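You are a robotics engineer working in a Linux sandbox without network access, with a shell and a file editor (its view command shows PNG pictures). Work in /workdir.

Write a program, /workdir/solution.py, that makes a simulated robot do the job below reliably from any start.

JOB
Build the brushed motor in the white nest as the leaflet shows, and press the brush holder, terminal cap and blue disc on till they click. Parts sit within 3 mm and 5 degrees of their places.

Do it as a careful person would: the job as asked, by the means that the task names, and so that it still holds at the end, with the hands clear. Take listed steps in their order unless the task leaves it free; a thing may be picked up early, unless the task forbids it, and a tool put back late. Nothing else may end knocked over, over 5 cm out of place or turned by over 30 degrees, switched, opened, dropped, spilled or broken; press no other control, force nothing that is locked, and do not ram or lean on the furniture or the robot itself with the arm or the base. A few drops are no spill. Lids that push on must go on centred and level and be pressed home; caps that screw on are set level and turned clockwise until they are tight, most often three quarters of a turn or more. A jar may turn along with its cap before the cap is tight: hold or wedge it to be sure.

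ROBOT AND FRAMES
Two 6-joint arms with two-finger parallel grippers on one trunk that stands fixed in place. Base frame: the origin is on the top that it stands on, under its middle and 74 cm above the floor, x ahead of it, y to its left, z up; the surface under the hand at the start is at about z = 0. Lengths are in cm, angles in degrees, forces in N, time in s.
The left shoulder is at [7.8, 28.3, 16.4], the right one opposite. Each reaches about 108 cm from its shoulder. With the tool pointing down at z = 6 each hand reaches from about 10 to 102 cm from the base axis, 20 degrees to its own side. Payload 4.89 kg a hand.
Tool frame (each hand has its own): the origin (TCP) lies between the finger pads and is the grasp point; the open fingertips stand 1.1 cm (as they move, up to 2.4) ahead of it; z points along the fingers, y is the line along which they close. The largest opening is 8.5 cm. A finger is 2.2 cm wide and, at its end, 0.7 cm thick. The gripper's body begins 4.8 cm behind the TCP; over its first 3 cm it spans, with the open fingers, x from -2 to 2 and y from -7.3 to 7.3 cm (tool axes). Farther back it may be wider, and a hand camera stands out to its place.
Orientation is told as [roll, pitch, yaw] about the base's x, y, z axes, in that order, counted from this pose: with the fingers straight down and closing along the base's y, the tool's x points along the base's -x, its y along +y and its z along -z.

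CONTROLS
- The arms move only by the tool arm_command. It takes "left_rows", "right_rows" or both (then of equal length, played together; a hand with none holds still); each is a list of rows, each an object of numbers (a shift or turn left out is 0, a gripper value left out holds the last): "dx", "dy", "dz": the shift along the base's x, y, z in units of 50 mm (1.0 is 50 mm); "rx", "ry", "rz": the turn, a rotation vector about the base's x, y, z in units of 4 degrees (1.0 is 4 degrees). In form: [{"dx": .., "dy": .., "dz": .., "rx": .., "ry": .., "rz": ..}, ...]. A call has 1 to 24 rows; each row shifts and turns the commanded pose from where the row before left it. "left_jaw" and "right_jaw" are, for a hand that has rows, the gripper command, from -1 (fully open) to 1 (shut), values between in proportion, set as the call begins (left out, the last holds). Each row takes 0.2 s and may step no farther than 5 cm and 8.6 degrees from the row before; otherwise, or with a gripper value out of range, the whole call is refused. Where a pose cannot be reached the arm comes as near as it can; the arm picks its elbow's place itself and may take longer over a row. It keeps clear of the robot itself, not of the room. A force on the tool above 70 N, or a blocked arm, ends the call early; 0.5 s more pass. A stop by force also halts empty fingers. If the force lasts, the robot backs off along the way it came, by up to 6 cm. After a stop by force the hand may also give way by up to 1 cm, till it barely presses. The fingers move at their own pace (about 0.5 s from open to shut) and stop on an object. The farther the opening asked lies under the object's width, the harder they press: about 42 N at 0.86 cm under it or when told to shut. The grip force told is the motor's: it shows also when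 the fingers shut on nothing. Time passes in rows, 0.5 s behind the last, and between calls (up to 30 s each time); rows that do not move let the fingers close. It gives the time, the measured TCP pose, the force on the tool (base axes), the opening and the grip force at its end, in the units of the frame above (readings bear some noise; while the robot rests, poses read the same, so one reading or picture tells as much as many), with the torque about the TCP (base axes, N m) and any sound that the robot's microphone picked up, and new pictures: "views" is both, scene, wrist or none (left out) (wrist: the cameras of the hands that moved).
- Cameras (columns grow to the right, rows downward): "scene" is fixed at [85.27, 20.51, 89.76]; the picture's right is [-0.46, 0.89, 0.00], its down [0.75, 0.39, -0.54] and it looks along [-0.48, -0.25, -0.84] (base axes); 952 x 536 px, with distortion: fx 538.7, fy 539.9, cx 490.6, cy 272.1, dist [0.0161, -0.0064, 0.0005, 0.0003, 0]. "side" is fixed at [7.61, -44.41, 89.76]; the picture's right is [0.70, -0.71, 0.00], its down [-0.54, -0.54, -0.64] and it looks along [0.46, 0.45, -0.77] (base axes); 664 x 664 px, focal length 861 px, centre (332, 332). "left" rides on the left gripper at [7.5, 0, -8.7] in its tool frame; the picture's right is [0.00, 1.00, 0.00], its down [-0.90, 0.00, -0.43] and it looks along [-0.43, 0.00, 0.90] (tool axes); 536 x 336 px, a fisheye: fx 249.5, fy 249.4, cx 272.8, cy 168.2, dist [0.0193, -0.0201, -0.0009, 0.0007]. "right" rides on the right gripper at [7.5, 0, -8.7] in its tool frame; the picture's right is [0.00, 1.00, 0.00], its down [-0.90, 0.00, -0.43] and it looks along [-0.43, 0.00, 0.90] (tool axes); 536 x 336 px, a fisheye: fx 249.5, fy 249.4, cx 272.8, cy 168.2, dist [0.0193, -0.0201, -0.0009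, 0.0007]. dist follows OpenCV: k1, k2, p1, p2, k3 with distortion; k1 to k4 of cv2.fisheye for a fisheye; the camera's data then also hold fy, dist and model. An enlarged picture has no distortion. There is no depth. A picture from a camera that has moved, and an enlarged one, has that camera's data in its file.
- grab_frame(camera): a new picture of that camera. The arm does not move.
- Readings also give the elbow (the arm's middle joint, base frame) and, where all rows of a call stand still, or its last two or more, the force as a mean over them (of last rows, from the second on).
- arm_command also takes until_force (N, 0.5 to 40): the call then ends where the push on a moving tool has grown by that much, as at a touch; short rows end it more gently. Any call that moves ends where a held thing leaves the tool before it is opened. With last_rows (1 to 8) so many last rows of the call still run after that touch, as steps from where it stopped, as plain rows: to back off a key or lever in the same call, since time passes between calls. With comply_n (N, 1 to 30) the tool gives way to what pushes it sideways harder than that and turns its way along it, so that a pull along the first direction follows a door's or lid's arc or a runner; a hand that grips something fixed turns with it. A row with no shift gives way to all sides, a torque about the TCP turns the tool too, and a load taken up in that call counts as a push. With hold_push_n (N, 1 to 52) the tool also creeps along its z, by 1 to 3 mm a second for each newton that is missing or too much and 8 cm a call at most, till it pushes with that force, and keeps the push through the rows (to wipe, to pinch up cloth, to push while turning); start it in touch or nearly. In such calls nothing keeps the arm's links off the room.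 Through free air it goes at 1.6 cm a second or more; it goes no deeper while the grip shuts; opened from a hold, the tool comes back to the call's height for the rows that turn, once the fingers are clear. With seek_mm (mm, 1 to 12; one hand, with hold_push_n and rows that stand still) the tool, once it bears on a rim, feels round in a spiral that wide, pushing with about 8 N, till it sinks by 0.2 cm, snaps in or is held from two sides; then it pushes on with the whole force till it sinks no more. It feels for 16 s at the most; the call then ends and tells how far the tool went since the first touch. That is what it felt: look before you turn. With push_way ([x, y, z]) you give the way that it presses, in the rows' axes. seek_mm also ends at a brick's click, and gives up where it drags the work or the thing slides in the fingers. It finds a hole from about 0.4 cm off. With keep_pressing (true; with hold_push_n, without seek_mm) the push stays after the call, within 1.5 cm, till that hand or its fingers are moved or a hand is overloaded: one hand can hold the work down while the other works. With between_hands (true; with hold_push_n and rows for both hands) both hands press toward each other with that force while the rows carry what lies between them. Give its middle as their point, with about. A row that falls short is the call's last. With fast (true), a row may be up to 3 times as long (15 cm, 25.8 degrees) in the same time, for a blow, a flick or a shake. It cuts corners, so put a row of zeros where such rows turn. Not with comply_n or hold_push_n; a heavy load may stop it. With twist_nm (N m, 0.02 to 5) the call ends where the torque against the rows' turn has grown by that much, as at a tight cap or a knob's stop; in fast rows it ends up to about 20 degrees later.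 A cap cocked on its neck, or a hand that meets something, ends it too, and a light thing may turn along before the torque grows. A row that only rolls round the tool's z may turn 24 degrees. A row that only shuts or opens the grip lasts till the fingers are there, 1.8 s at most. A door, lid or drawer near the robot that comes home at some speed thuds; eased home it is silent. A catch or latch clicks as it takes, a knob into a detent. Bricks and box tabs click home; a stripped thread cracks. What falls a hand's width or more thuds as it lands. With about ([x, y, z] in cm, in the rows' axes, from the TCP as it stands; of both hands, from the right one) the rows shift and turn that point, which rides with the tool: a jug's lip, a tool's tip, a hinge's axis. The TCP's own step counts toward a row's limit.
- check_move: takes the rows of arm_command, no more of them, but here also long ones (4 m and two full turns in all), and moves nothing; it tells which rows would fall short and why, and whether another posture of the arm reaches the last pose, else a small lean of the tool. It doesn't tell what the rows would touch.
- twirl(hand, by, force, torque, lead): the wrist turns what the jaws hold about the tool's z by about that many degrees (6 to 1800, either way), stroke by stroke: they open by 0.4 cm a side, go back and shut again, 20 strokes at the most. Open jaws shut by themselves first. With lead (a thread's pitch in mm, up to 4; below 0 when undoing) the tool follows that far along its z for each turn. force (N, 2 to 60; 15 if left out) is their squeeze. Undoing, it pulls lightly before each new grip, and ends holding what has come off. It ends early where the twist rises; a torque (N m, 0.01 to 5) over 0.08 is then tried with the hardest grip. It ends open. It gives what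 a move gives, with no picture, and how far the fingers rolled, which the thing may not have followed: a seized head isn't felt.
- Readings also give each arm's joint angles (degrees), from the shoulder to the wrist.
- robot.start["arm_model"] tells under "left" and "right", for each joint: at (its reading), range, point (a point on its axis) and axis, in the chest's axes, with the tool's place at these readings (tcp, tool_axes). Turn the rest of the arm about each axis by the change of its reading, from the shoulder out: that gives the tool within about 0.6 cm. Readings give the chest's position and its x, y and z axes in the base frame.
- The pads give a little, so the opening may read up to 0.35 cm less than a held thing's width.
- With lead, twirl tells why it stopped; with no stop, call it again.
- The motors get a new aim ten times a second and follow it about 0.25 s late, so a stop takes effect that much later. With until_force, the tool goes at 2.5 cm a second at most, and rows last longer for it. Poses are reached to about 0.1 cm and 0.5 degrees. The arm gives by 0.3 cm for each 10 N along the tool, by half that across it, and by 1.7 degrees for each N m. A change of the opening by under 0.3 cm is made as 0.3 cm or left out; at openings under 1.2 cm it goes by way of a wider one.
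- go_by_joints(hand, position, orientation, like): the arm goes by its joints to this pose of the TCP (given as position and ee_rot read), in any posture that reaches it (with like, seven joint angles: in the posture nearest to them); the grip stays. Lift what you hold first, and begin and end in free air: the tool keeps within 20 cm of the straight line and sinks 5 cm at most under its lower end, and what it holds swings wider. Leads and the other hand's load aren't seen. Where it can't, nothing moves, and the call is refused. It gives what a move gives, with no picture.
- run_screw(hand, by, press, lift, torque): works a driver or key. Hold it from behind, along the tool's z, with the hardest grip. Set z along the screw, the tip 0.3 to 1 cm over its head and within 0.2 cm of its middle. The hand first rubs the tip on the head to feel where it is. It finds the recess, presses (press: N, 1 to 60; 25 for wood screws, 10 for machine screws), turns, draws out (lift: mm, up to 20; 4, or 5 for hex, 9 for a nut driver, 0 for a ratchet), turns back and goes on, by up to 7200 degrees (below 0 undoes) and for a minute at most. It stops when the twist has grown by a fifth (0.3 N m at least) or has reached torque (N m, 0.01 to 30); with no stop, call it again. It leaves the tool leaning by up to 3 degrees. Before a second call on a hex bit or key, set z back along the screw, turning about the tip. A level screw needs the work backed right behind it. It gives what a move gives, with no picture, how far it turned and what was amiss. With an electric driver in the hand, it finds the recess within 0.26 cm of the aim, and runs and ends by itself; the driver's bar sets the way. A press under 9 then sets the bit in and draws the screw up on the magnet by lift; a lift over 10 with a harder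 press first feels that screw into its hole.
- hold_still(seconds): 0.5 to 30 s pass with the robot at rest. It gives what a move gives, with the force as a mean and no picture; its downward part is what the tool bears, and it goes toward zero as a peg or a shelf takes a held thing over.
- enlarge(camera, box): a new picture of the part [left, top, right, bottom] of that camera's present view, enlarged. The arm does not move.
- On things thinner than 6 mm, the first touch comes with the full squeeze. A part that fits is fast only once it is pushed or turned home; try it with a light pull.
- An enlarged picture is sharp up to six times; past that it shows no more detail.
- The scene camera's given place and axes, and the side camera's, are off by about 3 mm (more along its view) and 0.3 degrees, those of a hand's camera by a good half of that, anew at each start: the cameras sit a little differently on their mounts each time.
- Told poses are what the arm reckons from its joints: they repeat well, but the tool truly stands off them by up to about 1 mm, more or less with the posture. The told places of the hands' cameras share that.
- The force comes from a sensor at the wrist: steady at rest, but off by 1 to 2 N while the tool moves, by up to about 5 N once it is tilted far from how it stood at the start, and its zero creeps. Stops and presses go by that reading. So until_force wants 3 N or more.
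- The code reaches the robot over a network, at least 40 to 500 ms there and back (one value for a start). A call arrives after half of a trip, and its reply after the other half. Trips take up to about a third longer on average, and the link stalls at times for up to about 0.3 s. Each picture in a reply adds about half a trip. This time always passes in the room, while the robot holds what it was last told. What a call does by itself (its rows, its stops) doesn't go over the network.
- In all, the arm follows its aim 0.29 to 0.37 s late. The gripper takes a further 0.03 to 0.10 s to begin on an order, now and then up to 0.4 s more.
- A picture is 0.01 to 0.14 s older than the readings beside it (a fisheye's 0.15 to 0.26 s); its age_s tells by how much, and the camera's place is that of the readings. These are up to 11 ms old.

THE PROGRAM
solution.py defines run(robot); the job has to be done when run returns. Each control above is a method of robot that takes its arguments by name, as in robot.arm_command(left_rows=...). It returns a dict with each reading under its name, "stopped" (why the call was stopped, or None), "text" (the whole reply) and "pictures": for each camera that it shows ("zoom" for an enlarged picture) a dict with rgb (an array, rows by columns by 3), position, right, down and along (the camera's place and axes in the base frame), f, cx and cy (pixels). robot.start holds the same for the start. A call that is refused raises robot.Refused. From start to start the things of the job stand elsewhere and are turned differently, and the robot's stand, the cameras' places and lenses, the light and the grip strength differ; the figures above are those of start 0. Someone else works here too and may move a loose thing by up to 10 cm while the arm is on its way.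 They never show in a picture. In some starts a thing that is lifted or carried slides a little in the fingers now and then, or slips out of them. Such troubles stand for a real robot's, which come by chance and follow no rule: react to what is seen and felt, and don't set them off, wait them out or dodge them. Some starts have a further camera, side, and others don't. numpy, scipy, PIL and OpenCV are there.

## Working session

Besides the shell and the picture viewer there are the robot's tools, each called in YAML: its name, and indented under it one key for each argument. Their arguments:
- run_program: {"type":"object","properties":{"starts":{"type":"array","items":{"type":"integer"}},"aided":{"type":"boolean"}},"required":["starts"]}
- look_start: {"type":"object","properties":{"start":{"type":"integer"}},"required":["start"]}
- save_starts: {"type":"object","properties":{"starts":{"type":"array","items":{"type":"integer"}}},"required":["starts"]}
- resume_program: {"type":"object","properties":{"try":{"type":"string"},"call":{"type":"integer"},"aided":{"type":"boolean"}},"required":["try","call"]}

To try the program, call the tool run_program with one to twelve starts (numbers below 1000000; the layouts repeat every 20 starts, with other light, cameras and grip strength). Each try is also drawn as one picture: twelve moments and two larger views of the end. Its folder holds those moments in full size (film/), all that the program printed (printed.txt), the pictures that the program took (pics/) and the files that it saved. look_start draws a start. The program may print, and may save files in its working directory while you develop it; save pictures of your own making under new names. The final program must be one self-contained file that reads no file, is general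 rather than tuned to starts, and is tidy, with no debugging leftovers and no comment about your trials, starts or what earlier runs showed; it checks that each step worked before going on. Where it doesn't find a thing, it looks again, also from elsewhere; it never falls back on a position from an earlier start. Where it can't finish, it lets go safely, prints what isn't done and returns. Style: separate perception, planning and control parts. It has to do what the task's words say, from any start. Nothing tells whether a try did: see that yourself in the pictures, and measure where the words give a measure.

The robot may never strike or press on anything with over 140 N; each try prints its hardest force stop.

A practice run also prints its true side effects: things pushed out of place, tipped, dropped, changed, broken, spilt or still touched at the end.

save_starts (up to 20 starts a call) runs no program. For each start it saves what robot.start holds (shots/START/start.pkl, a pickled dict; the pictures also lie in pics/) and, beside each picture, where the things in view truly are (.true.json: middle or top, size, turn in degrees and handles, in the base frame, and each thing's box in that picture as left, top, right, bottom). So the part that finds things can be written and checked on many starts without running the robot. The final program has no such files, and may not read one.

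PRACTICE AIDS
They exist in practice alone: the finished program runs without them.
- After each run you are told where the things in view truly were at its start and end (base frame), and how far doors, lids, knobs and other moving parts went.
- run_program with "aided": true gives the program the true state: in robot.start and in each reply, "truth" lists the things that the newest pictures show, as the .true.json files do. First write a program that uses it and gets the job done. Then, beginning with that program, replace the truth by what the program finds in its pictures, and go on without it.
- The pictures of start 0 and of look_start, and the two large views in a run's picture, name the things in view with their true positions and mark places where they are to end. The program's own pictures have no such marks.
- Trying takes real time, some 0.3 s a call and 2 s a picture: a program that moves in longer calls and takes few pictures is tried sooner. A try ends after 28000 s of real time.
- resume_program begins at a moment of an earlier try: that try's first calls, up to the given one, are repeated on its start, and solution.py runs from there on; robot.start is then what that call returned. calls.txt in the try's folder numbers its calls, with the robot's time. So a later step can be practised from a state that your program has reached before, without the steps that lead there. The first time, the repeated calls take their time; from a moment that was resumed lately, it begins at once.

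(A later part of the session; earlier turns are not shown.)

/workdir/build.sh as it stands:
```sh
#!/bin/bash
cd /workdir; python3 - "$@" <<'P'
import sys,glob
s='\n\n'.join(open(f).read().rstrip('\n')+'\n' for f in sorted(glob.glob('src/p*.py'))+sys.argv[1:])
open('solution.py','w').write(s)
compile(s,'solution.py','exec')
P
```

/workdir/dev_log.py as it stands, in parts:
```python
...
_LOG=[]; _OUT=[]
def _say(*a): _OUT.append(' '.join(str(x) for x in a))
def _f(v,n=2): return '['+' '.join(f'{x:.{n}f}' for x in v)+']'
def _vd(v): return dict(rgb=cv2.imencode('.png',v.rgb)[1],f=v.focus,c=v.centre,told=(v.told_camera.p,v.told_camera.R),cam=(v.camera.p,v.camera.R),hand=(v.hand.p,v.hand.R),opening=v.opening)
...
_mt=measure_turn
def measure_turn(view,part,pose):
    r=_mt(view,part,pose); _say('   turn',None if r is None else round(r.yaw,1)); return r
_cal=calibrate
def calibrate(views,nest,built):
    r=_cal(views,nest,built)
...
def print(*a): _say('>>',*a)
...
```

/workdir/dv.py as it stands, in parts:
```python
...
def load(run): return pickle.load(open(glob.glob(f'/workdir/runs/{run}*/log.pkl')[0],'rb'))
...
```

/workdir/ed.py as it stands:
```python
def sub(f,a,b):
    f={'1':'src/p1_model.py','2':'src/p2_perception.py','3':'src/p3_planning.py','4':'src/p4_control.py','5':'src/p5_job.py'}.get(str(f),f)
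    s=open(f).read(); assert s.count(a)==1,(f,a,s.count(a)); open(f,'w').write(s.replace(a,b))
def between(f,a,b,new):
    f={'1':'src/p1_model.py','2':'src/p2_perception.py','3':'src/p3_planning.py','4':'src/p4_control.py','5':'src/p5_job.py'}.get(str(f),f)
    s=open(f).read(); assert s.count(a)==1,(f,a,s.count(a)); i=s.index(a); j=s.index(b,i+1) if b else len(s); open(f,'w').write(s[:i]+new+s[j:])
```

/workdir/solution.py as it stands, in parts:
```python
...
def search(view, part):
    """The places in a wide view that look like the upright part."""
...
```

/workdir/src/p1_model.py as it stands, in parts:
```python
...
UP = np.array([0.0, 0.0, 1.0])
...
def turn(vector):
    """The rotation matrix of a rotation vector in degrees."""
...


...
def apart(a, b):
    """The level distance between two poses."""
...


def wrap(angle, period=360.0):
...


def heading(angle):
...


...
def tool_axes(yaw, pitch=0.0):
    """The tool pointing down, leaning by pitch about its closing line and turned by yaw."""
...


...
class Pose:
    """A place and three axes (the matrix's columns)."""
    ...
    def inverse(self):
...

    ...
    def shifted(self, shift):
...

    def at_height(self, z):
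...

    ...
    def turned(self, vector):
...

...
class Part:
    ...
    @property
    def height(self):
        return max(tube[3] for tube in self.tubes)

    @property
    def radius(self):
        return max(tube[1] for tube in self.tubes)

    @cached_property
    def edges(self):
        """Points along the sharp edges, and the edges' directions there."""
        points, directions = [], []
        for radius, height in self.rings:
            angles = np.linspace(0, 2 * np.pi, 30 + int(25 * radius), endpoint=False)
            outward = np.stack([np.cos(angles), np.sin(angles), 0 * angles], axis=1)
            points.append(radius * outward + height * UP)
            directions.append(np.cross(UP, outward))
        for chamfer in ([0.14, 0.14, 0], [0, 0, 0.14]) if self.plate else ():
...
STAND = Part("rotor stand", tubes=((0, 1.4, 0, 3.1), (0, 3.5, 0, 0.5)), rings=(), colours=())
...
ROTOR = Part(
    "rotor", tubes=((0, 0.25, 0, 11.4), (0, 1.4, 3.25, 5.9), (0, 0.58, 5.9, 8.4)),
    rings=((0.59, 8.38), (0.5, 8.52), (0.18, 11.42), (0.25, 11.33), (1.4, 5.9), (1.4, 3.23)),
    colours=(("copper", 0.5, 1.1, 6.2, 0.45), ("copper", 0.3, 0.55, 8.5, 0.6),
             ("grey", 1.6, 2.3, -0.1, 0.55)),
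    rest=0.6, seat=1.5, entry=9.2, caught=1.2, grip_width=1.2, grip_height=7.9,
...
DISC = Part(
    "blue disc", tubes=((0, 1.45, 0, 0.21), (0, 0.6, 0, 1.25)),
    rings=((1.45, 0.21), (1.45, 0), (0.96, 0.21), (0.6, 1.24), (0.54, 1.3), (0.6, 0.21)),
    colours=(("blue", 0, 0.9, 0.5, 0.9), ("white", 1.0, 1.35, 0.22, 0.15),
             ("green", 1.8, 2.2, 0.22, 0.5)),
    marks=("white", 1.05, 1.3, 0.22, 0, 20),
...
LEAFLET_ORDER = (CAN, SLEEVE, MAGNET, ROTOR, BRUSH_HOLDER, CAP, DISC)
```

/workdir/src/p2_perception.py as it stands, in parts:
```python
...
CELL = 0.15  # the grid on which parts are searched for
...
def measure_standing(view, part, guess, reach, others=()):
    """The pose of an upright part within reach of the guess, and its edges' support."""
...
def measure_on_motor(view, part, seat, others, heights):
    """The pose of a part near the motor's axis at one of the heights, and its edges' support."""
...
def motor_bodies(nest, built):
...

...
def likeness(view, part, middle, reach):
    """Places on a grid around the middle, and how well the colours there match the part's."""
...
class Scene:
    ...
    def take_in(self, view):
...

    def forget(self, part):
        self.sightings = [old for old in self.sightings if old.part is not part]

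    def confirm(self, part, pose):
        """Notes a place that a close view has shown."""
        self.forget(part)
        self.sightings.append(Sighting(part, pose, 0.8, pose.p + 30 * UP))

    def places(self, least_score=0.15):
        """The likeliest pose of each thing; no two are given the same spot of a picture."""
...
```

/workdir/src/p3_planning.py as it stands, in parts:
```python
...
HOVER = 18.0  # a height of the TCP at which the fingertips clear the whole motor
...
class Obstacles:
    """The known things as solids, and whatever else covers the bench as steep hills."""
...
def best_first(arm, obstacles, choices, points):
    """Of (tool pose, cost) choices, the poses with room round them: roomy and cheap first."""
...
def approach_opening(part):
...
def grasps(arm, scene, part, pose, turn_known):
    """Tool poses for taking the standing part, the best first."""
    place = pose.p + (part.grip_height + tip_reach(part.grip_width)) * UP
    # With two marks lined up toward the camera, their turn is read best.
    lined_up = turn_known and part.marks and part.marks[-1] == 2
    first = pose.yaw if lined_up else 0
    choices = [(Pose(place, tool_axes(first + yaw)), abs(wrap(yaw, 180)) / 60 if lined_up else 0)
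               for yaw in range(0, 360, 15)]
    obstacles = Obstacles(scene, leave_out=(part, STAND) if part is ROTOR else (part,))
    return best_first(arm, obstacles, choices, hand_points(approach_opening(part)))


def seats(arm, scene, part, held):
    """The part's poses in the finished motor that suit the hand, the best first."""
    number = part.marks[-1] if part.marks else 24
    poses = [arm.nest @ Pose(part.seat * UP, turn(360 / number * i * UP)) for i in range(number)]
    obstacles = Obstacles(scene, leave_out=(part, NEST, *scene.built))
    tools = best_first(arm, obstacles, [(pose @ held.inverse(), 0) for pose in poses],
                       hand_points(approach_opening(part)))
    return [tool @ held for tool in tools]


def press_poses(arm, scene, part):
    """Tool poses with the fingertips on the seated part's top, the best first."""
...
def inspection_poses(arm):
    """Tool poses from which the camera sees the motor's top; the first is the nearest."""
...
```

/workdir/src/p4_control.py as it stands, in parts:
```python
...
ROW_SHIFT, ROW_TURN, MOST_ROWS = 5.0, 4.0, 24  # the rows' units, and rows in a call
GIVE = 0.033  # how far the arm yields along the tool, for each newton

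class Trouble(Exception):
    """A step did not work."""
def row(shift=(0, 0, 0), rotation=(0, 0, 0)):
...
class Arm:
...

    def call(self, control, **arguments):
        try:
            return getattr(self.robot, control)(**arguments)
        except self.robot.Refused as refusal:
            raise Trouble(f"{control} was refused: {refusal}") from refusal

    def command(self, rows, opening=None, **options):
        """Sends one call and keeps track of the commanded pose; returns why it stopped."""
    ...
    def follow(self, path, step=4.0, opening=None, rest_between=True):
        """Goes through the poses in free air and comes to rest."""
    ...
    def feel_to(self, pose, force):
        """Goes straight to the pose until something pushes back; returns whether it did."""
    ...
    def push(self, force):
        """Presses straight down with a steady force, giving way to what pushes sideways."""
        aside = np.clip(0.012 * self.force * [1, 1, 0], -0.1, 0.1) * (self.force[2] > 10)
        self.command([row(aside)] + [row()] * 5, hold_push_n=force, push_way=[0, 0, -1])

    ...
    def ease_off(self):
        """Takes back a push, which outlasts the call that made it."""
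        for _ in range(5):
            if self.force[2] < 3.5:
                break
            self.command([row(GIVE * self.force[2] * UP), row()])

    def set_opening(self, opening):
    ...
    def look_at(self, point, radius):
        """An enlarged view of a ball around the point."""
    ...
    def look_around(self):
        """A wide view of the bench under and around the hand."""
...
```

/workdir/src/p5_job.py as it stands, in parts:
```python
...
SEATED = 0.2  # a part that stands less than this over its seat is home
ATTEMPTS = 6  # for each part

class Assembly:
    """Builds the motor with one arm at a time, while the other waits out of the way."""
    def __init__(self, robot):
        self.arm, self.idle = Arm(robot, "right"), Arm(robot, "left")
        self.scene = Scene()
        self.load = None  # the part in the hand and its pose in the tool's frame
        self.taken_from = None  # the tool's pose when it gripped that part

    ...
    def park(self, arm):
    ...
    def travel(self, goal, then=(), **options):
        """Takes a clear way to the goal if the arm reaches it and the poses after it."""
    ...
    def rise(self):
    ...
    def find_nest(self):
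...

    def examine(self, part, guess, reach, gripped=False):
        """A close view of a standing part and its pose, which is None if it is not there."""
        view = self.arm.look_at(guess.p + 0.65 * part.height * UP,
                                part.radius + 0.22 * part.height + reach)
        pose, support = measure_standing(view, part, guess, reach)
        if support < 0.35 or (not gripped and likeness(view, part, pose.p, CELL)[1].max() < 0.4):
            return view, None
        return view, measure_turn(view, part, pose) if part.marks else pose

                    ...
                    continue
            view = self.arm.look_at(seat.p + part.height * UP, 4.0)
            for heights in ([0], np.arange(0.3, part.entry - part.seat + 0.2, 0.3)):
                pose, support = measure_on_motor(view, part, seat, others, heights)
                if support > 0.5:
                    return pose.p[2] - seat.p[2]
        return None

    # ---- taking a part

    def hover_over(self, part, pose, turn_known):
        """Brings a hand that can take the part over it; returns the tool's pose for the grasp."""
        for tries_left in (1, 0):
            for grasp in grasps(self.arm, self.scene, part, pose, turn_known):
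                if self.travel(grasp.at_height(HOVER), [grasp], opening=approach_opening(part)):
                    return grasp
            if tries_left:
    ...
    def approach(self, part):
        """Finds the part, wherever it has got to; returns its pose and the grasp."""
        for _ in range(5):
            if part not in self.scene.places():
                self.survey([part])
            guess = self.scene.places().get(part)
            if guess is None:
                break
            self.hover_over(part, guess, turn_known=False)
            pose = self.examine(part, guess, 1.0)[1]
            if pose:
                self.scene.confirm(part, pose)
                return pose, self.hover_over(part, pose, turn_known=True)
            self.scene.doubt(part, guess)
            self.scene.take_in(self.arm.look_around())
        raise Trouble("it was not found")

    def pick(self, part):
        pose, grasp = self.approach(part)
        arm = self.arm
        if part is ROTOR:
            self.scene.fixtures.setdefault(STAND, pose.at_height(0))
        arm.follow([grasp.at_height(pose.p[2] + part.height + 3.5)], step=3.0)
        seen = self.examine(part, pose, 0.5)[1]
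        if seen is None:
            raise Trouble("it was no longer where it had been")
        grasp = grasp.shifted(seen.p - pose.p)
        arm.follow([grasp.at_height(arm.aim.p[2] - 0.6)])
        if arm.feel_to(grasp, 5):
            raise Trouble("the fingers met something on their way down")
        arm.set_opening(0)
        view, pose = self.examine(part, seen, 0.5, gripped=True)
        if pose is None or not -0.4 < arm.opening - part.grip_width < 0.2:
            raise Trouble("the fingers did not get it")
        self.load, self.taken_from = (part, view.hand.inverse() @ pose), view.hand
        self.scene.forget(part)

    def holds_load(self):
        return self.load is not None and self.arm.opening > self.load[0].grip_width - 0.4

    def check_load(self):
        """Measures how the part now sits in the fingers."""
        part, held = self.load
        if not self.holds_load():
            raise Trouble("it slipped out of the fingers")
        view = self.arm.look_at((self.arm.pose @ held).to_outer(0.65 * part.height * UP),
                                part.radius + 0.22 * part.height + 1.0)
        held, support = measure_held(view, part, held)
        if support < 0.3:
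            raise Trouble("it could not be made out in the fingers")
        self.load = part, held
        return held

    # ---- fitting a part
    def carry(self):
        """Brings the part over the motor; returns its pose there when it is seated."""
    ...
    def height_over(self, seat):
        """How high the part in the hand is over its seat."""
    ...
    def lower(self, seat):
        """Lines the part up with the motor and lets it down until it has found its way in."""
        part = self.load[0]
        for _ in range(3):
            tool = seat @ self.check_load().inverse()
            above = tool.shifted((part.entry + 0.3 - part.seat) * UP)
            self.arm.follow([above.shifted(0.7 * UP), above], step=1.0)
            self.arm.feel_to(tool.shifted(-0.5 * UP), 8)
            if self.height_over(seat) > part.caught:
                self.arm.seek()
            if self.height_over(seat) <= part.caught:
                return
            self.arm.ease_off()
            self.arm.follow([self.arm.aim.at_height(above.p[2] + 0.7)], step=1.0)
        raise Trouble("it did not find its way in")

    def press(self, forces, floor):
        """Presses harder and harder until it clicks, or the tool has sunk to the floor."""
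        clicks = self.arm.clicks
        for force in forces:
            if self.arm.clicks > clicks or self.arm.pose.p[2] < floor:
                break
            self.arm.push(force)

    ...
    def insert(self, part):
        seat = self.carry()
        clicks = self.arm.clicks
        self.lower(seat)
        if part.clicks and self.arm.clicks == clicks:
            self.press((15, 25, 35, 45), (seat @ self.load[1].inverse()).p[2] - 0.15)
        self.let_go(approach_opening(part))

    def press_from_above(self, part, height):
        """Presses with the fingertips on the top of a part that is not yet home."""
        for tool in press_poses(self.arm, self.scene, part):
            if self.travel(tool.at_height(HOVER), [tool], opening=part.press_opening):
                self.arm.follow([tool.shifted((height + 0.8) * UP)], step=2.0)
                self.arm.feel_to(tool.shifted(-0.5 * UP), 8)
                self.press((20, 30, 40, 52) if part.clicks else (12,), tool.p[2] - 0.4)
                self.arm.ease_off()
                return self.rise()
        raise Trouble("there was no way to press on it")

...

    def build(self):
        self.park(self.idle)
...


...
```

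```bash
cd /workdir && python3 - <<'P'
from ed import *
sub(4,'GIVE = 0.033  # how far the arm yields along the tool, for each newton','GIVE = np.array([0.012, 0.012, 0.033])  # how far the upright tool yields to each newton')
sub(4,'aside = np.clip(0.012 * self.force * [1, 1, 0], -0.1, 0.1)','aside = np.clip(GIVE * self.force * [1, 1, 0], -0.1, 0.1)')
sub(4,'''            if self.force[2] < 3.5:
                break
            self.command([row(GIVE * self.force[2] * UP), row()])''','''            if max(self.force[2], *abs(self.force[:2])) < 3.5:
                break
            self.command([row(GIVE * np.maximum(self.force, [-20, -20, 0])), row()])''')
sub(1,'''    @cached_property
    def edges(self):''','''    def misturn(self, pose, seat):
        """By how much the part has to be turned to lie as in its seat."""
        return wrap(seat.yaw - pose.yaw, 360 / self.marks[-1]) if self.marks else 0.0

    @cached_property
    def edges(self):''')
sub(3,'''def seats(arm, scene, part, held):''','''def seats(arm, scene, part, held):''')
sub(3,'''    obstacles = Obstacles(scene, leave_out=(part, STAND) if part is ROTOR else (part,))
    return best_first(arm, obstacles, choices''','''    obstacles = Obstacles(scene, leave_out=(part, STAND) if part is ROTOR else (part,))
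    return best_first(arm, obstacles, choices''')
between(5,'    def examine(','    # ---- taking a part','''    def examine(self, part, guess, reach):
        """The pose of a standing part from a close view, or None if it is not there."""
        view = self.arm.look_at(guess.p + 0.65 * part.height * UP,
                                part.radius + 0.22 * part.height + reach)
        pose, support = measure_standing(view, part, guess, reach)
        on_bench = guess.p[2] < 1
        if support < 0.35 or (on_bench and likeness(view, part, pose.p, CELL)[1].max() < 0.4):
            return None
        return measure_turn(view, part, pose)

    def inspect(self, part):
        """The pose of the part on the motor, or None if it is not there."""
        seat = self.arm.seat(part)
        others = motor_bodies(self.arm.nest, self.scene.built)
        for goal in inspection_poses(self.arm):
            if apart(self.arm.aim, goal) + abs(wrap(self.arm.aim.yaw - goal.yaw)) > 1:
                if not self.travel(goal):
                    continue
            view = self.arm.look_at(seat.p + part.height * UP, 4.0)
            for heights in ([0], np.arange(0.3, part.entry - part.seat + 0.2, 0.3)):
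                pose, support = measure_on_motor(view, part, seat, others, heights)
                if support > 0.5:
                    return measure_turn(view, part, pose) or pose
        return None

''')
sub(5,'pose = self.examine(part, guess, 1.0)[1]','pose = self.examine(part, guess, 1.0)')
sub(5,'''"""Finds the part, wherever it has got to; returns its pose and the grasp."""''','''"""Finds the part on the bench, wherever it has got to; returns its pose."""''')
sub(5,'''                return pose, self.hover_over(part, pose, turn_known=True)''','''                if part is ROTOR:
                    self.scene.fixtures.setdefault(STAND, pose.at_height(0))
                return pose''')
between(5,'    def pick(self, part):','    def holds_load','''    def grip(self, part, pose):
        """Closes the fingers on the standing part, after a last look at it."""
        grasp = self.hover_over(part, pose, turn_known=True)
        arm = self.arm
        arm.follow([grasp.at_height(pose.p[2] + part.height + 3.5)], step=3.0)
        seen = self.examine(part, pose, 0.5)
        if seen is None:
            raise Trouble("it was no longer where it had been")
        grasp = grasp.shifted(seen.p - pose.p)
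        arm.follow([grasp.at_height(arm.aim.p[2] - 0.6)])
        if arm.feel_to(grasp, 5):
            raise Trouble("the fingers met something on their way down")
        arm.set_opening(0)
        if not -0.4 < arm.opening - part.grip_width < 0.2:
            raise Trouble("the fingers did not get it")
        self.load, self.taken_from = (part, arm.pose.inverse() @ seen), None
        self.check_load()
        self.taken_from = arm.pose

''')
sub(5,'''        self.load = part, held
        return held
''','''        turned = measure_turn(view, part, view.hand @ held)
        self.load = part, view.hand.inverse() @ turned if turned else held
        return self.load[1]
''')
sub(5,'''            if self.height_over(seat) <= part.caught:
                return
''','''            if self.height_over(seat) <= part.caught:
                self.taken_from = None
                return
''')
sub(5,"# the tool's pose when it gripped that part","# where the tool would put that part back, if it has to")
between(5,'    def press(self, forces','    def build(self):','''    def square_up(self, seat):
        """Turns the part in the hand until it lies as in its seat."""
        part = self.load[0]
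        for _ in range(3 if part.marks else 0):
            error = part.misturn(self.arm.pose @ self.check_load(), seat)
            if abs(error) < 1.5:
                break
            self.arm.follow([self.arm.aim.turned(error * UP)])

    def press(self, part, forces, floor):
        """Presses harder and harder until the part has clicked, or the tool is at the floor."""
        for force in forces:
            if self.has_clicked() or self.arm.pose.p[2] < floor:
                break
            self.arm.push(force)

    def has_clicked(self):
        return self.arm.clicks + self.idle.clicks > 0

    def let_go(self, opening):
        self.arm.ease_off()
        self.arm.set_opening(opening)
        self.load = self.taken_from = None
        self.rise()

    def press_in_grip(self, seat):
        """Finishes with a part that has found its way in, and lets go of it."""
        part = self.load[0]
        self.square_up(seat)
        if part.clicks:
            self.press(part, (15, 25, 35, 45), (seat @ self.load[1].inverse()).p[2] - 0.15)
        self.let_go(approach_opening(part))

    def press_from_above(self, part, height):
        """Presses with the fingertips on the top of a part that is not yet home."""
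        for tool in press_poses(self.arm, self.scene, part):
            if self.travel(tool.at_height(HOVER), [tool], opening=part.press_opening):
                self.arm.follow([tool.shifted((height + 0.8) * UP)], step=2.0)
                self.arm.feel_to(tool.shifted(-0.5 * UP), 8)
                self.press(part, (20, 30, 40, 52) if part.clicks else (12,), tool.p[2] - 0.4)
                self.arm.ease_off()
                return self.rise()
        raise Trouble("there was no way to press on it")

    def free_hand(self, part):
        """Sets down what the hand still carries, where it came from, and lifts the hand clear."""
        self.arm.ease_off()
        if self.holds_load() and self.taken_from:
            self.travel(self.taken_from.shifted((3.5 if part is ROTOR else 1) * UP), step=3.0)
            self.arm.feel_to(self.taken_from.shifted(-UP), 5)
        self.let_go(max(approach_opening(part), self.arm.opening))

    def advance(self, part, pose):
        """Does what the part needs next, given its pose on the motor; returns False if nothing."""
        if pose is None:
            self.grip(part, self.approach(part))
            seat = self.carry()
            self.lower(seat)
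            self.press_in_grip(seat)
            return True
        seat = self.arm.seat(part)
        height, misturn = pose.p[2] - seat.p[2], part.misturn(pose, seat)
        loose = part.clicks and not self.has_clicked()
        perched = loose and height > part.caught + SEATED
        if perched or (abs(misturn) > 3 and part is not DISC):
            seat = Pose(seat.p, turn(misturn * UP) @ pose.R)
            self.grip(part, pose)
            self.taken_from = None
            if perched:
                self.lower(seat)
            self.press_in_grip(seat)
        elif loose or height > SEATED:
            self.press_from_above(part, height)
        else:
            return False
        return True

    def fit(self, part):
        """Fits the part; after a mishap it goes on from wherever the part is then."""
        self.arm.clicks = self.idle.clicks = 0
        pose = None
        for _ in range(ATTEMPTS):
            try:
                if not self.advance(part, pose):
                    self.scene.built.append(part)
                    return
            except Trouble as trouble:
                print(f"The {part.name} needs another attempt: {trouble}.")
                far_from_motor = apart(self.arm.aim, self.arm.nest) > 6
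                self.free_hand(part)
                self.scene.take_in(self.arm.look_around())
                if pose is None and far_from_motor and part in self.scene.places():
                    continue
            pose = self.inspect(part)
        raise Trouble(f"the {part.name} could not be fitted")

''')
sub(5,'def press(self, part, forces, floor)','def press(self, forces, floor)')
sub(5,'self.press(part, (15','self.press((15')
sub(5,'self.press(part, (20','self.press((20')
sub(5,'ATTEMPTS = 6','ATTEMPTS = 8')
sub(4,'''    def call(self, control''','''    def seat(self, part):
        return self.nest @ Pose(part.seat * UP)

    def call(self, control''')
sub(2,'''    def forget(self, part):
        self.sightings = [old for old in self.sightings if old.part is not part]

''','')
sub(2,'''        self.forget(part)
''','''        self.sightings = [old for old in self.sightings if old.part is not part]
''')
sub('dev_log.py',"r=_mt(view,part,pose); _say('   turn',None if r is None else round(r.yaw,1)); return r","r=_mt(view,part,pose)\n    if part.marks: _OUT[-1]+=' turn '+str(r and round(wrap(r.yaw,360/part.marks[-1]),1))\n    return r")
P
./build.sh dev_log.py
```

```text
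(no output)
```

run_program:
  starts: [4,5,6,7,8,9,10,11,12,13,14,15]

```text
start 4: the program ran to its end; ended at 343 s after 258 calls; force stops 0; side effects: none; picture: runs/017_start4/film.png
truly, at the start (base frame, cm): large motor can middle [26.0, -11.2, 3.0], turned -36.0 degrees; flux sleeve middle [24.4, 6.9, 1.6], turned -175.0 degrees; ferrite magnet ring middle [25.3, 15.1, 1.8], turned 26.0 degrees; large wound rotor middle [42.0, -19.0, 6.3], turned -90.0 degrees; brush holder middle [40.0, 7.2, 0.8], turned -88.0 degrees; terminal cap middle [47.9, -9.6, 0.8], turned 118.0 degrees; speed sensor disc middle [9.4, -17.6, 0.7], turned -30.0 degrees; leaflet middle [62.5, -8.1, 13.3], turned -89.0 degrees; parts bin middle [70.5, -53.0, 3.0], turned -87.0 degrees
truly, at the end (base frame, cm): large motor can middle [37.0, -5.1, 6.2], turned -53.0 degrees; flux sleeve middle [37.0, -5.0, 6.0], turned 170.0 degrees; ferrite magnet ring middle [37.0, -5.1, 6.0], turned -4.0 degrees; large wound rotor middle [37.0, -5.0, 7.2], turned -75.0 degrees; brush holder middle [37.0, -5.1, 9.6], turned -90.0 degrees; terminal cap middle [37.0, -5.1, 10.9], turned 90.0 degrees; speed sensor disc middle [37.0, -5.0, 12.6], turned -36.0 degrees; leaflet middle [62.5, -8.1, 13.3], turned -89.0 degrees
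The can needs another attempt: it was no longer where it had been.

start 5: the program ran to its end; ended at 291 s after 202 calls; force stops 0; side effects: none; picture: runs/017_start5/film.png
truly, at the start (base frame, cm): large motor can middle [25.4, 22.8, 3.0], turned 71.0 degrees; flux sleeve middle [17.5, 19.8, 1.6], turned -5.0 degrees; ferrite magnet ring middle [11.4, 6.5, 1.8], turned 48.0 degrees; large wound rotor middle [27.0, -4.0, 6.3], turned -90.0 degrees; brush holder middle [34.2, -8.8, 0.8], turned -102.0 degrees; terminal cap middle [6.4, -10.3, 0.8], turned 141.0 degrees; speed sensor disc middle [14.3, -15.6, 0.7], turned 73.0 degrees; leaflet middle [41.8, 22.3, 13.3], turned -83.0 degrees; parts bin middle [55.5, 58.0, 3.0], turned -93.0 degrees; parts bin middle [55.5, -38.0, 3.0], turned -87.0 degrees
truly, at the end (base frame, cm): large motor can middle [22.0, 10.0, 6.2], turned 41.0 degrees; flux sleeve middle [22.0, 10.0, 6.0], turned -20.0 degrees; ferrite magnet ring middle [22.0, 10.0, 6.0], turned 32.0 degrees; large wound rotor middle [22.0, 9.9, 7.2], turned -76.0 degrees; brush holder middle [22.0, 10.0, 9.6], turned -90.0 degrees; terminal cap middle [22.0, 10.0, 10.9], turned 89.0 degrees; speed sensor disc middle [22.0, 9.9, 12.6], turned 89.0 degrees; leaflet middle [41.8, 22.3, 13.3], turned -83.0 degrees
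The can needs another attempt: it was no longer where it had been.

start 6: the program ran to its end; ended at 307 s after 181 calls; force stops 0; side effects: none; picture: runs/017_start6/film.png
truly, at the start (base frame, cm): large motor can middle [18.1, 11.5, 3.0], turned -130.0 degrees; flux sleeve middle [19.1, 31.3, 1.6], turned -69.0 degrees; ferrite magnet ring middle [16.6, 21.1, 1.8], turned 170.0 degrees; large wound rotor middle [32.0, -9.0, 6.3], turned -90.0 degrees; brush holder middle [20.8, -20.6, 0.8], turned -168.0 degrees; terminal cap middle [1.3, -14.5, 0.8], turned 59.0 degrees; speed sensor disc middle [18.7, -6.8, 0.7], turned -140.0 degrees; leaflet middle [48.0, 5.6, 13.3], turned -85.0 degrees; parts bin middle [60.5, 53.0, 3.0], turned -93.0 degrees; parts bin middle [60.5, -43.0, 3.0], turned -87.0 degrees
truly, at the end (base frame, cm): large motor can middle [27.0, 5.0, 6.2], turned -145.0 degrees; flux sleeve middle [27.0, 5.0, 6.0], turned -84.0 degrees; ferrite magnet ring middle [27.0, 4.9, 6.0], turned 157.0 degrees; large wound rotor middle [27.0, 4.9, 7.2], turned -75.0 degrees; brush holder middle [27.0, 5.0, 9.6], turned -90.0 degrees; terminal cap middle [27.0, 5.0, 10.9], turned -90.0 degrees; speed sensor disc middle [27.0, 4.9, 12.6], turned -145.0 degrees; leaflet middle [48.0, 5.6, 13.3], turned -85.0 degrees

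start 7: the program ran to its end; ended at 335 s after 250 calls; force stops 0; side effects: none; picture: runs/017_start7/film.png
truly, at the start (base frame, cm): large motor can middle [43.6, -7.8, 3.0], turned -126.0 degrees; flux sleeve middle [31.7, 10.2, 1.6], turned 94.0 degrees; ferrite magnet ring middle [35.9, 17.5, 1.8], turned 162.0 degrees; large wound rotor middle [42.0, -19.0, 6.3], turned -90.0 degrees; brush holder middle [13.5, 1.8, 0.8], turned -6.0 degrees; terminal cap middle [27.7, -34.2, 0.8], turned -85.0 degrees; speed sensor disc middle [25.4, 6.7, 0.7], turned -38.0 degrees; parts bin middle [70.5, 43.0, 3.0], turned -93.0 degrees; leaflet middle [63.2, 1.8, 13.3], turned -74.0 degrees
truly, at the end (base frame, cm): large motor can middle [37.0, -5.1, 6.2], turned -127.0 degrees; flux sleeve middle [37.0, -5.0, 6.0], turned 79.0 degrees; ferrite magnet ring middle [37.0, -5.1, 6.0], turned 148.0 degrees; large wound rotor middle [37.0, -5.0, 7.2], turned -75.0 degrees; brush holder middle [37.0, -5.1, 9.6], turned -92.0 degrees; terminal cap middle [37.0, -5.1, 10.9], turned -90.0 degrees; speed sensor disc middle [37.0, -5.0, 12.6], turned -36.0 degrees; leaflet middle [63.2, 1.8, 13.3], turned -74.0 degrees

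start 8: the program ran to its end; ended at 304 s after 181 calls; force stops 0; side effects: none; picture: runs/017_start8/film.png
truly, at the start (base frame, cm): large motor can middle [27.6, -4.0, 3.0], turned -160.0 degrees; flux sleeve middle [38.5, 20.8, 1.6], turned 160.0 degrees; ferrite magnet ring middle [28.4, 33.3, 1.8], turned 169.0 degrees; large wound rotor middle [37.0, -4.0, 6.3], turned -90.0 degrees; brush holder middle [34.4, -21.7, 0.8], turned -58.0 degrees; terminal cap middle [41.7, 8.8, 0.8], turned 96.0 degrees; speed sensor disc middle [22.9, -13.7, 0.7], turned -43.0 degrees; leaflet middle [58.4, 13.2, 13.3], turned -96.0 degrees; parts bin middle [65.5, -38.0, 3.0], turned -87.0 degrees; parts bin middle [65.5, 58.0, 3.0], turned -93.0 degrees
truly, at the end (base frame, cm): large motor can middle [32.0, 10.0, 6.2], turned -161.0 degrees; flux sleeve middle [32.0, 10.0, 6.0], turned 160.0 degrees; ferrite magnet ring middle [32.0, 10.0, 6.0], turned 153.0 degrees; large wound rotor middle [32.0, 10.0, 7.2], turned -75.0 degrees; brush holder middle [32.0, 10.0, 9.6], turned 89.0 degrees; terminal cap middle [32.0, 10.0, 10.9], turned 90.0 degrees; speed sensor disc middle [32.0, 10.0, 12.6], turned -17.0 degrees; leaflet middle [58.4, 13.2, 13.3], turned -96.0 degrees

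start 9: the program ran to its end; ended at 268 s after 183 calls; force stops 0; side effects: none; picture: runs/017_start9/film.png
truly, at the start (base frame, cm): large motor can middle [27.0, 7.1, 3.0], turned 180.0 degrees; flux sleeve middle [26.1, -12.4, 1.6], turned 13.0 degrees; ferrite magnet ring middle [20.5, -2.4, 1.8], turned 0.0 degrees; large wound rotor middle [42.0, -19.0, 6.3], turned -90.0 degrees; brush holder middle [49.3, 6.8, 0.8], turned -61.0 degrees; terminal cap middle [34.4, -30.6, 0.8], turned -49.0 degrees; speed sensor disc middle [41.6, 9.1, 0.7], turned 57.0 degrees; leaflet middle [66.1, -5.6, 13.3], turned -89.0 degrees; parts bin middle [70.5, -53.0, 3.0], turned -87.0 degrees; parts bin middle [70.5, 43.0, 3.0], turned -93.0 degrees
truly, at the end (base frame, cm): large motor can middle [37.0, -5.0, 6.2], turned 164.0 degrees; flux sleeve middle [36.9, -5.0, 6.0], turned 14.0 degrees; ferrite magnet ring middle [37.0, -5.0, 6.0], turned -11.0 degrees; large wound rotor middle [36.9, -5.0, 7.2], turned -74.0 degrees; brush holder middle [37.0, -5.0, 9.6], turned -90.0 degrees; terminal cap middle [37.0, -5.0, 10.9], turned 90.0 degrees; speed sensor disc middle [36.9, -5.0, 12.6], turned 57.0 degrees; leaflet middle [66.1, -5.6, 13.3], turned -89.0 degrees

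start 10: the program ran to its end; ended at 299 s after 209 calls; force stops 0; side effects: none; picture: runs/017_start10/film.png
truly, at the start (base frame, cm): large motor can middle [29.4, 21.0, 3.0], turned 166.0 degrees; flux sleeve middle [27.4, 37.0, 1.6], turned -94.0 degrees; ferrite magnet ring middle [12.4, 22.8, 1.8], turned -124.0 degrees; large wound rotor middle [27.0, -4.0, 6.3], turned -90.0 degrees; brush holder middle [32.3, -12.2, 0.8], turned 142.0 degrees; terminal cap middle [21.9, -18.9, 0.8], turned 23.0 degrees; speed sensor disc middle [12.5, 16.0, 0.7], turned -101.0 degrees; leaflet middle [49.2, 10.5, 13.3], turned -91.0 degrees
truly, at the end (base frame, cm): large motor can middle [22.0, 9.9, 6.2], turned 166.0 degrees; flux sleeve middle [22.0, 9.9, 6.0], turned -93.0 degrees; ferrite magnet ring middle [22.0, 9.9, 6.0], turned -138.0 degrees; large wound rotor middle [22.0, 9.9, 7.2], turned -74.0 degrees; brush holder middle [22.0, 9.9, 9.6], turned 91.0 degrees; terminal cap middle [22.0, 9.9, 10.9], turned 90.0 degrees; speed sensor disc middle [22.0, 9.9, 12.6], turned -108.0 degrees; leaflet middle [49.2, 10.5, 13.3], turned -91.0 degrees
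The flux sleeve needs another attempt: stopped in row 11 (right hand): the held thing left the tool; the commanded pose is now the measured one. | The brush holder needs another attempt: it was no longer where it had been.

start 11: the program ran to its end; ended at 444 s after 280 calls; force stops 0; side effects: none; picture: runs/017_start11/film.png
truly, at the start (base frame, cm): large motor can middle [19.3, 20.7, 3.0], turned 100.0 degrees; flux sleeve middle [28.5, 19.2, 1.6], turned -28.0 degrees; ferrite magnet ring middle [28.4, 9.1, 1.8], turned -30.0 degrees; large wound rotor middle [27.0, -14.0, 6.3], turned -90.0 degrees; brush holder middle [2.9, -27.2, 0.8], turned 45.0 degrees; terminal cap middle [-0.8, -12.6, 0.8], turned -83.0 degrees; speed sensor disc middle [12.7, -10.6, 0.7], turned 153.0 degrees; leaflet middle [50.6, 7.6, 13.3], turned -96.0 degrees; parts bin middle [55.5, -48.0, 3.0], turned -87.0 degrees; parts bin middle [55.5, 48.0, 3.0], turned -93.0 degrees
truly, at the end (base frame, cm): large motor can middle [22.0, 0.0, 6.2], turned 83.0 degrees; flux sleeve middle [22.1, 0.0, 6.0], turned -29.0 degrees; ferrite magnet ring middle [22.1, 0.0, 6.0], turned -31.0 degrees; large wound rotor middle [22.1, 0.0, 7.2], turned -75.0 degrees; brush holder middle [22.0, 0.0, 9.6], turned 90.0 degrees; terminal cap middle [22.0, 0.0, 10.9], turned -90.0 degrees; speed sensor disc middle [22.1, 0.0, 12.6], turned 143.0 degrees; leaflet middle [50.6, 7.6, 13.3], turned -96.0 degrees
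The can needs another attempt: it was no longer where it had been. | The magnet ring needs another attempt: stopped in row 5 (right hand): the held thing left the tool; the commanded pose is now the measured one.

start 12: the program ran to its end; ended at 246 s after 180 calls; force stops 0; side effects: none; picture: runs/017_start12/film.png
truly, at the start (base frame, cm): large motor can middle [40.6, 4.0, 3.0], turned 106.0 degrees; flux sleeve middle [32.8, 40.2, 1.6], turned 171.0 degrees; ferrite magnet ring middle [10.6, 14.2, 1.8], turned -136.0 degrees; large wound rotor middle [37.0, -4.0, 6.3], turned -90.0 degrees; brush holder middle [37.2, -12.1, 0.8], turned -48.0 degrees; terminal cap middle [15.9, 6.8, 0.8], turned 68.0 degrees; speed sensor disc middle [22.3, 15.0, 0.7], turned -6.0 degrees; leaflet middle [60.0, 18.1, 13.3], turned -99.0 degrees; parts bin middle [65.5, -38.0, 3.0], turned -87.0 degrees; parts bin middle [65.5, 58.0, 3.0], turned -93.0 degrees
truly, at the end (base frame, cm): large motor can middle [32.0, 10.0, 6.2], turned 106.0 degrees; flux sleeve middle [32.0, 10.0, 6.0], turned 157.0 degrees; ferrite magnet ring middle [32.0, 10.0, 6.0], turned -170.0 degrees; large wound rotor middle [32.0, 10.0, 7.2], turned -75.0 degrees; brush holder middle [32.0, 10.0, 9.6], turned -92.0 degrees; terminal cap middle [32.0, 10.0, 10.9], turned 90.0 degrees; speed sensor disc middle [32.0, 10.0, 12.6], turned -15.0 degrees; leaflet middle [60.0, 18.1, 13.3], turned -99.0 degrees

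start 13: the program ran to its end; ended at 276 s after 181 calls; force stops 0; side effects: none; picture: runs/017_start13/film.png
truly, at the start (base frame, cm): large motor can middle [11.1, 22.3, 3.0], turned -42.0 degrees; flux sleeve middle [19.0, 28.2, 1.6], turned -100.0 degrees; ferrite magnet ring middle [30.5, 7.4, 1.8], turned -50.0 degrees; large wound rotor middle [27.0, 1.0, 6.3], turned -90.0 degrees; brush holder middle [12.1, 4.2, 0.8], turned 130.0 degrees; terminal cap middle [13.2, -4.6, 0.8], turned 33.0 degrees; speed sensor disc middle [25.2, -14.5, 0.7], turned -126.0 degrees; parts bin middle [55.5, 63.0, 3.0], turned -93.0 degrees; leaflet middle [49.1, 20.2, 13.3], turned -100.0 degrees; parts bin middle [55.5, -33.0, 3.0], turned -87.0 degrees
truly, at the end (base frame, cm): large motor can middle [22.0, 15.0, 6.2], turned -58.0 degrees; flux sleeve middle [22.0, 14.9, 6.0], turned -113.0 degrees; ferrite magnet ring middle [22.0, 15.0, 6.0], turned -39.0 degrees; large wound rotor middle [22.0, 15.0, 7.2], turned -74.0 degrees; brush holder middle [22.0, 15.0, 9.6], turned 90.0 degrees; terminal cap middle [22.0, 15.0, 10.9], turned 90.0 degrees; speed sensor disc middle [22.0, 15.0, 12.6], turned -107.0 degrees; leaflet middle [49.1, 20.2, 13.3], turned -100.0 degrees

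start 14: the program ran to its end; ended at 285 s after 182 calls; force stops 0; side effects: none; picture: runs/017_start14/film.png
truly, at the start (base frame, cm): large motor can middle [33.7, 5.7, 3.0], turned 13.0 degrees; flux sleeve middle [10.6, 28.1, 1.6], turned -157.0 degrees; ferrite magnet ring middle [25.9, 36.9, 1.8], turned -106.0 degrees; large wound rotor middle [27.0, 1.0, 6.3], turned -90.0 degrees; brush holder middle [34.0, 16.6, 0.8], turned 64.0 degrees; terminal cap middle [18.4, 4.0, 0.8], turned 14.0 degrees; speed sensor disc middle [19.1, -10.8, 0.7], turned -47.0 degrees; leaflet middle [50.3, 18.5, 13.3], turned -84.0 degrees; parts bin middle [55.5, 63.0, 3.0], turned -93.0 degrees; parts bin middle [55.5, -33.0, 3.0], turned -87.0 degrees
truly, at the end (base frame, cm): large motor can middle [22.0, 15.0, 6.2], turned 22.0 degrees; flux sleeve middle [22.0, 15.0, 6.0], turned -171.0 degrees; ferrite magnet ring middle [22.0, 15.0, 6.0], turned -110.0 degrees; large wound rotor middle [22.0, 14.9, 7.2], turned -75.0 degrees; brush holder middle [22.0, 15.0, 9.6], turned 90.0 degrees; terminal cap middle [22.0, 15.0, 10.9], turned 90.0 degrees; speed sensor disc middle [22.0, 14.9, 12.6], turned -36.0 degrees; leaflet middle [50.3, 18.5, 13.3], turned -84.0 degrees

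start 15: the program ran to its end; ended at 329 s after 252 calls; force stops 0; side effects: none; picture: runs/017_start15/film.png
truly, at the start (base frame, cm): large motor can middle [14.9, 24.0, 3.0], turned -66.0 degrees; flux sleeve middle [23.2, 22.0, 1.6], turned -145.0 degrees; ferrite magnet ring middle [9.0, -9.2, 1.8], turned 69.0 degrees; large wound rotor middle [17.0, -9.0, 6.3], turned -90.0 degrees; brush holder middle [20.0, -19.7, 0.8], turned 93.0 degrees; terminal cap middle [25.1, -27.6, 0.8], turned -164.0 degrees; speed sensor disc middle [0.0, 11.7, 0.7], turned -19.0 degrees; parts bin middle [45.5, 53.0, 3.0], turned -93.0 degrees; leaflet middle [39.4, 16.0, 13.3], turned -91.0 degrees; parts bin middle [45.5, -43.0, 3.0], turned -87.0 degrees
truly, at the end (base frame, cm): large motor can middle [12.0, 5.0, 6.2], turned -63.0 degrees; flux sleeve middle [12.0, 4.9, 6.0], turned -117.0 degrees; ferrite magnet ring middle [12.0, 5.0, 6.0], turned 88.0 degrees; large wound rotor middle [11.9, 5.0, 7.2], turned -72.0 degrees; brush holder middle [12.0, 5.0, 9.6], turned 93.0 degrees; terminal cap middle [12.0, 5.0, 10.9], turned 93.0 degrees; speed sensor disc middle [11.9, 5.0, 12.6], turned -2.0 degrees; leaflet middle [39.4, 16.0, 13.3], turned -91.0 degrees
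```

```bash
cd /workdir
cp solution.py good_017.py; cat > summ.py <<'P'
import glob,sys,re
for d in sorted(glob.glob(f'runs/{sys.argv[1]}*'),key=lambda d:int(d.split('start')[1])):
    L=open(d+'/log.txt').read().splitlines(); o=[]
    sup=lambda k:min([float(re.search(r'sup (\S+)',l)[1]) for l in L if k in l and 'sup' in l] or [9])
    snaps=[(re.search(r"push_n': (\d+)",l) or [0,'-'])[1] for l in L if 'snap' in l]
    turns=[l.split()[-1] for l in L if 'on_motor' in l and 'turn' in l]
    slides=[(l.split()[2],re.search(r' d (\[.*?\]) rot (\[.*?\])',l).groups()) for l in L if ' held ' in l and 'sup' in l and (abs(float(re.search(r' d \[\S+ \S+ (\S+)\]',l)[1]))>.15 or abs(float(re.search(r'rot \[\S+ (\S+)',l)[1]))>1.2)]
    print(d.split('start')[1],'seek',sum('seek_mm' in l for l in L),'snap',*snaps,'turn',*turns,'held',sup(' held '),'mot',sup('on_motor'),'cal',sum(' cal ' in l for l in L),'wide',sum(' wide ' in l for l in L),'thud',sum('thud' in l for l in L),L[-1],slides or '')
P
python3 summ.py 017; grep -B4 -A8 "left the tool" runs/017_start10/log.txt | cut -c1-170 | head -24;  grep -B3 -A5 "left the tool" runs/017_start11/log.txt | cut -c1-170 | head -20
```

```text
4 seek 0 snap 35 15 25 turn 89.9 -89.9 -0.2 held 0.72 mot 0.6 cal 2 wide 5 thud 0 real 2022 
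5 seek 0 snap 25 30 25 turn 89.9 88.8 88.6 -1.5 held 0.7 mot 0.69 cal 1 wide 5 thud 0 real 1765 
6 seek 0 snap 35 15 35 turn 89.8 -89.5 -0.5 held 0.72 mot 0.76 cal 1 wide 4 thud 0 real 1827 
7 seek 1 snap 35 15 25 turn 89.6 -89.7 0.1 held 0.73 mot 0.68 cal 2 wide 4 thud 0 real 1960 
8 seek 0 snap 35 15 35 turn 89.6 89.6 0.3 held 0.71 mot 0.63 cal 1 wide 4 thud 0 real 1774 
9 seek 0 snap 25 25 35 turn 89.9 89.9 3.4 held 0.7 mot 0.72 cal 1 wide 4 thud 0 real 1770 
10 seek 0 snap 45 35 35 turn -89.8 89.9 0.4 held 0.67 mot 0.7 cal 1 wide 6 thud 1 real 1861 
11 seek 0 snap 35 25 15 turn -89.6 89.0 -1.6 held 0.71 mot 0.67 cal 2 wide 6 thud 0 real 2378 
12 seek 0 snap 25 15 35 turn 89.3 90.0 2.5 held 0.73 mot 0.76 cal 1 wide 4 thud 0 real 1629 
13 seek 0 snap 25 25 25 turn -90.0 -89.6 1.2 held 0.73 mot 0.72 cal 1 wide 4 thud 0 real 1790 
14 seek 1 snap 45 25 25 turn 89.6 -90.0 0.0 held 0.76 mot 0.77 cal 1 wide 4 thud 0 real 1771 
15 seek 1 snap 35 35 35 turn 89.8 89.9 -2.2 held 0.74 mot 0.72 cal 2 wide 4 thud 0 real 2180 
#11 standing flux sleeve [27.50 37.09 0.00] d [-0.01 0.02 0.00] rot [0.0 0.0 0.0] sup 0.79 like 0.99
   t89 r [27.51 37.10 2.85] yaw 60 o 6.21 F [-0.1 0.3 0.8] {'until_force': 5} 
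   t91 r [27.51 37.10 2.85] yaw 60 o 4.61 F [0.1 0.3 1.2]  
#12 held flux sleeve [0.02 -0.03 2.87] d [-0.00 -0.03 0.02] rot [0.0 -0.1 -0.0] sup 0.82 
   t95 r [24.52 22.38 13.09] yaw 60 o 0.0 F [-0.4 0.6 0.2]  stopped in row 11 (right hand): the held thing left the tool; the commanded pose is now th heard: thud
>> The flux sleeve needs another attempt: stopped in row 11 (right hand): the held thing left the tool; the commanded pose is now the measured one.
#13 wide [25 22 18]
#14 standing flux sleeve [25.98 29.07 0.00] d [-0.01 0.05 0.00] rot [0.0 0.0 -0.0] sup 0.68 like 0.99
#15 standing flux sleeve [25.96 29.05 0.00] d [-0.02 -0.02 0.00] rot [0.0 0.0 -0.0] sup 0.74 like 0.99
   t109 r [25.97 29.10 2.85] yaw 60 o 6.24 F [0.3 0.2 1.0] {'until_force': 5} 
   t111 r [25.97 29.10 2.86] yaw 60 o 4.61 F [0.6 0.1 0.8]  
#16 held flux sleeve [0.01 -0.03 2.89] d [-0.04 -0.00 0.03] rot [-0.0 -0.0 0.0] sup 0.83 
#17 held flux sleeve [0.02 -0.03 2.88] d [0.01 -0.00 -0.01] rot [0.1 0.1 0.0] sup 0.67 
   t123 r [22.07 10.07 7.28] yaw 60 o 4.61 F [-0.3 0.0 2.0] {'until_force': 8} stopped in row 23 (right hand): the force on the tool changed by as much as was asked; the
   t152 r [28.52 9.14 4.79] yaw 60 o 5.36 F [0.2 -0.5 -0.4] {'until_force': 5} 
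   t154 r [28.52 9.15 4.79] yaw 60 o 3.81 F [0.5 -0.1 -0.5]  
#20 held magnet ring [0.01 -0.02 4.79] d [0.01 -0.01 -0.00] rot [-0.1 0.1 -0.0] sup 0.85 
   t157 r [28.48 9.13 14.78] yaw 60 o 0.0 F [0.8 -0.1 -0.3]  stopped in row 5 (right hand): the held thing left the tool; the commanded pose is now the
>> The magnet ring needs another attempt: stopped in row 5 (right hand): the held thing left the tool; the commanded pose is now the measured one.
#21 wide [28 9 18]
#22 standing magnet ring [29.18 8.53 0.00] d [0.68 -0.60 0.00] rot [0.0 0.0 -0.0] sup 0.92 like 0.99
#23 standing magnet ring [29.20 8.51 0.00] d [0.03 -0.01 0.00] rot [0.0 0.0 0.0] sup 0.89 like 0.99
   t173 r [29.26 8.52 4.78] yaw 60 o 5.32 F [0.5 0.3 0.2] {'until_force': 5} 
   t175 r [29.25 8.52 4.78] yaw 60 o 3.81 F [0.9 0.3 0.3]  
```

```bash
cd /workdir && python3 -c "
import json,glob
t=json.load(open(glob.glob('shots/0/pics/*scene*.true.json')[0])); print(str(t)[:700])"
cat > dev_x.py <<'P'
# experiment: drop every part in mid carry; then lay the tall ones down; collect views with truth
KEY={'can':'motor can','flux sleeve':'sleeve','magnet ring':'magnet','rotor':'rotor','brush holder':'brush','terminal cap':'terminal','blue disc':'disc'}
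def _truth(robot,part):
    T=robot.grab_frame(camera='scene')['truth']
    T=T.items() if isinstance(T,dict) else [(t['name'],t) for t in T]
    r=[t for n,t in T if KEY[part.name] in n]
    return r[0] if r else None
def _run(robot):
    A=Assembly(robot); rng=np.random.default_rng(int(abs(robot.start['right_position'][0]*100)))
    A.park(A.idle); A.find_nest(); arm=A.arm
    def record(part,tag):
        t=_truth(robot,part); _say('DROP',tag,part.name,t)
        if t is None: return None
        c=np.array(t.get('centre',t.get('middle')))
        for z,rad in ((30,None),(18,7.0)):
            for yaw in rng.permutation([-60,-30,0,30,60,90]):
                if A.travel(Pose([c[0],c[1],z],tool_axes(yaw)),opening=6.0): 
                    v=A.arm.look_at(c,rad) if rad else A.arm.look_around()
                    _LOG.append(dict(kind='fallen',tag=tag,part=part.name,truth=t,view=_vd(v),wide=not rad))
                    if not rad: A.scene.take_in(v)
                    break
        return c
    for rnd in (0,1):
      for part in LEAFLET_ORDER:
        if rnd and part is ROTOR: continue
        if rnd and part not in A.scene.places(.4): continue
        try:
            A.grip(part,A.approach(part)); arm=A.arm
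            d=(arm.nest.p-arm.aim.p)*[1,1,0]; n=np.linalg.norm(d); d=d/n*min(n-7,rng.uniform(.3,.8)*n)
            up=arm.aim.shifted((part.entry+1-part.rest)*UP); arm.follow([up],step=3.0)
            tilt=rng.uniform(3,12) if not rnd else rng.uniform(45,60)
            arm.follow([up.shifted(d).turned(tilt*(heading(rng.uniform(0,360)) if not rnd else -arm.aim.R[:,1]*-1))],step=3.0)
            arm.set_opening(approach_opening(part)); A.load=None; arm.command([row()]*8)
            _say('released',_f(arm.pose.p),'tilt',round(tilt))
            arm.follow([Pose([*arm.aim.p[:2],22],tool_axes(arm.aim.yaw))])
            record(part,f'{rnd}/{tilt:.0f}')
        except Trouble as t:
            _say('>>',part.name,':',t); A.load=None; A.arm.set_opening(7); A.rise()
P
./build.sh dev_log.py dev_x.py
```

```text
{'time_s': 0.0, 'things': [{'name': 'large motor can', 'centre': [35.1, 8.8, 3.0], 'size': [4.2, 4.2, 6.0], 'yaw': 99.0, 'tilt': 0, 'foot_top_z': [0.0, 6.0], 'box': [549, 284, 575, 319]}, {'name': 'flux sleeve', 'centre': [32.1, 18.2, 1.6], 'size': [4.7, 4.7, 3.2], 'yaw': -115.0, 'tilt': 0, 'foot_top_z': [0.0, 3.2], 'box': [600, 297, 629, 328]}, {'name': 'ferrite magnet ring', 'centre': [27.8, 10.4, 1.8], 'size': [3.8, 3.8, 3.6], 'yaw': -4.0, 'tilt': 0, 'foot_top_z': [0.0, 3.6], 'box': [572, 266, 595, 292]}, {'name': 'large wound rotor', 'centre': [37.0, -14.0, 6.3], 'size': [2.8, 2.8, 11.4], 'yaw': -90.0, 'tilt': 0, 'foot_top_z': [0.6, 12.0], 'box': [441, 234, 457, 266]}, {'name': 'brush ho
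```

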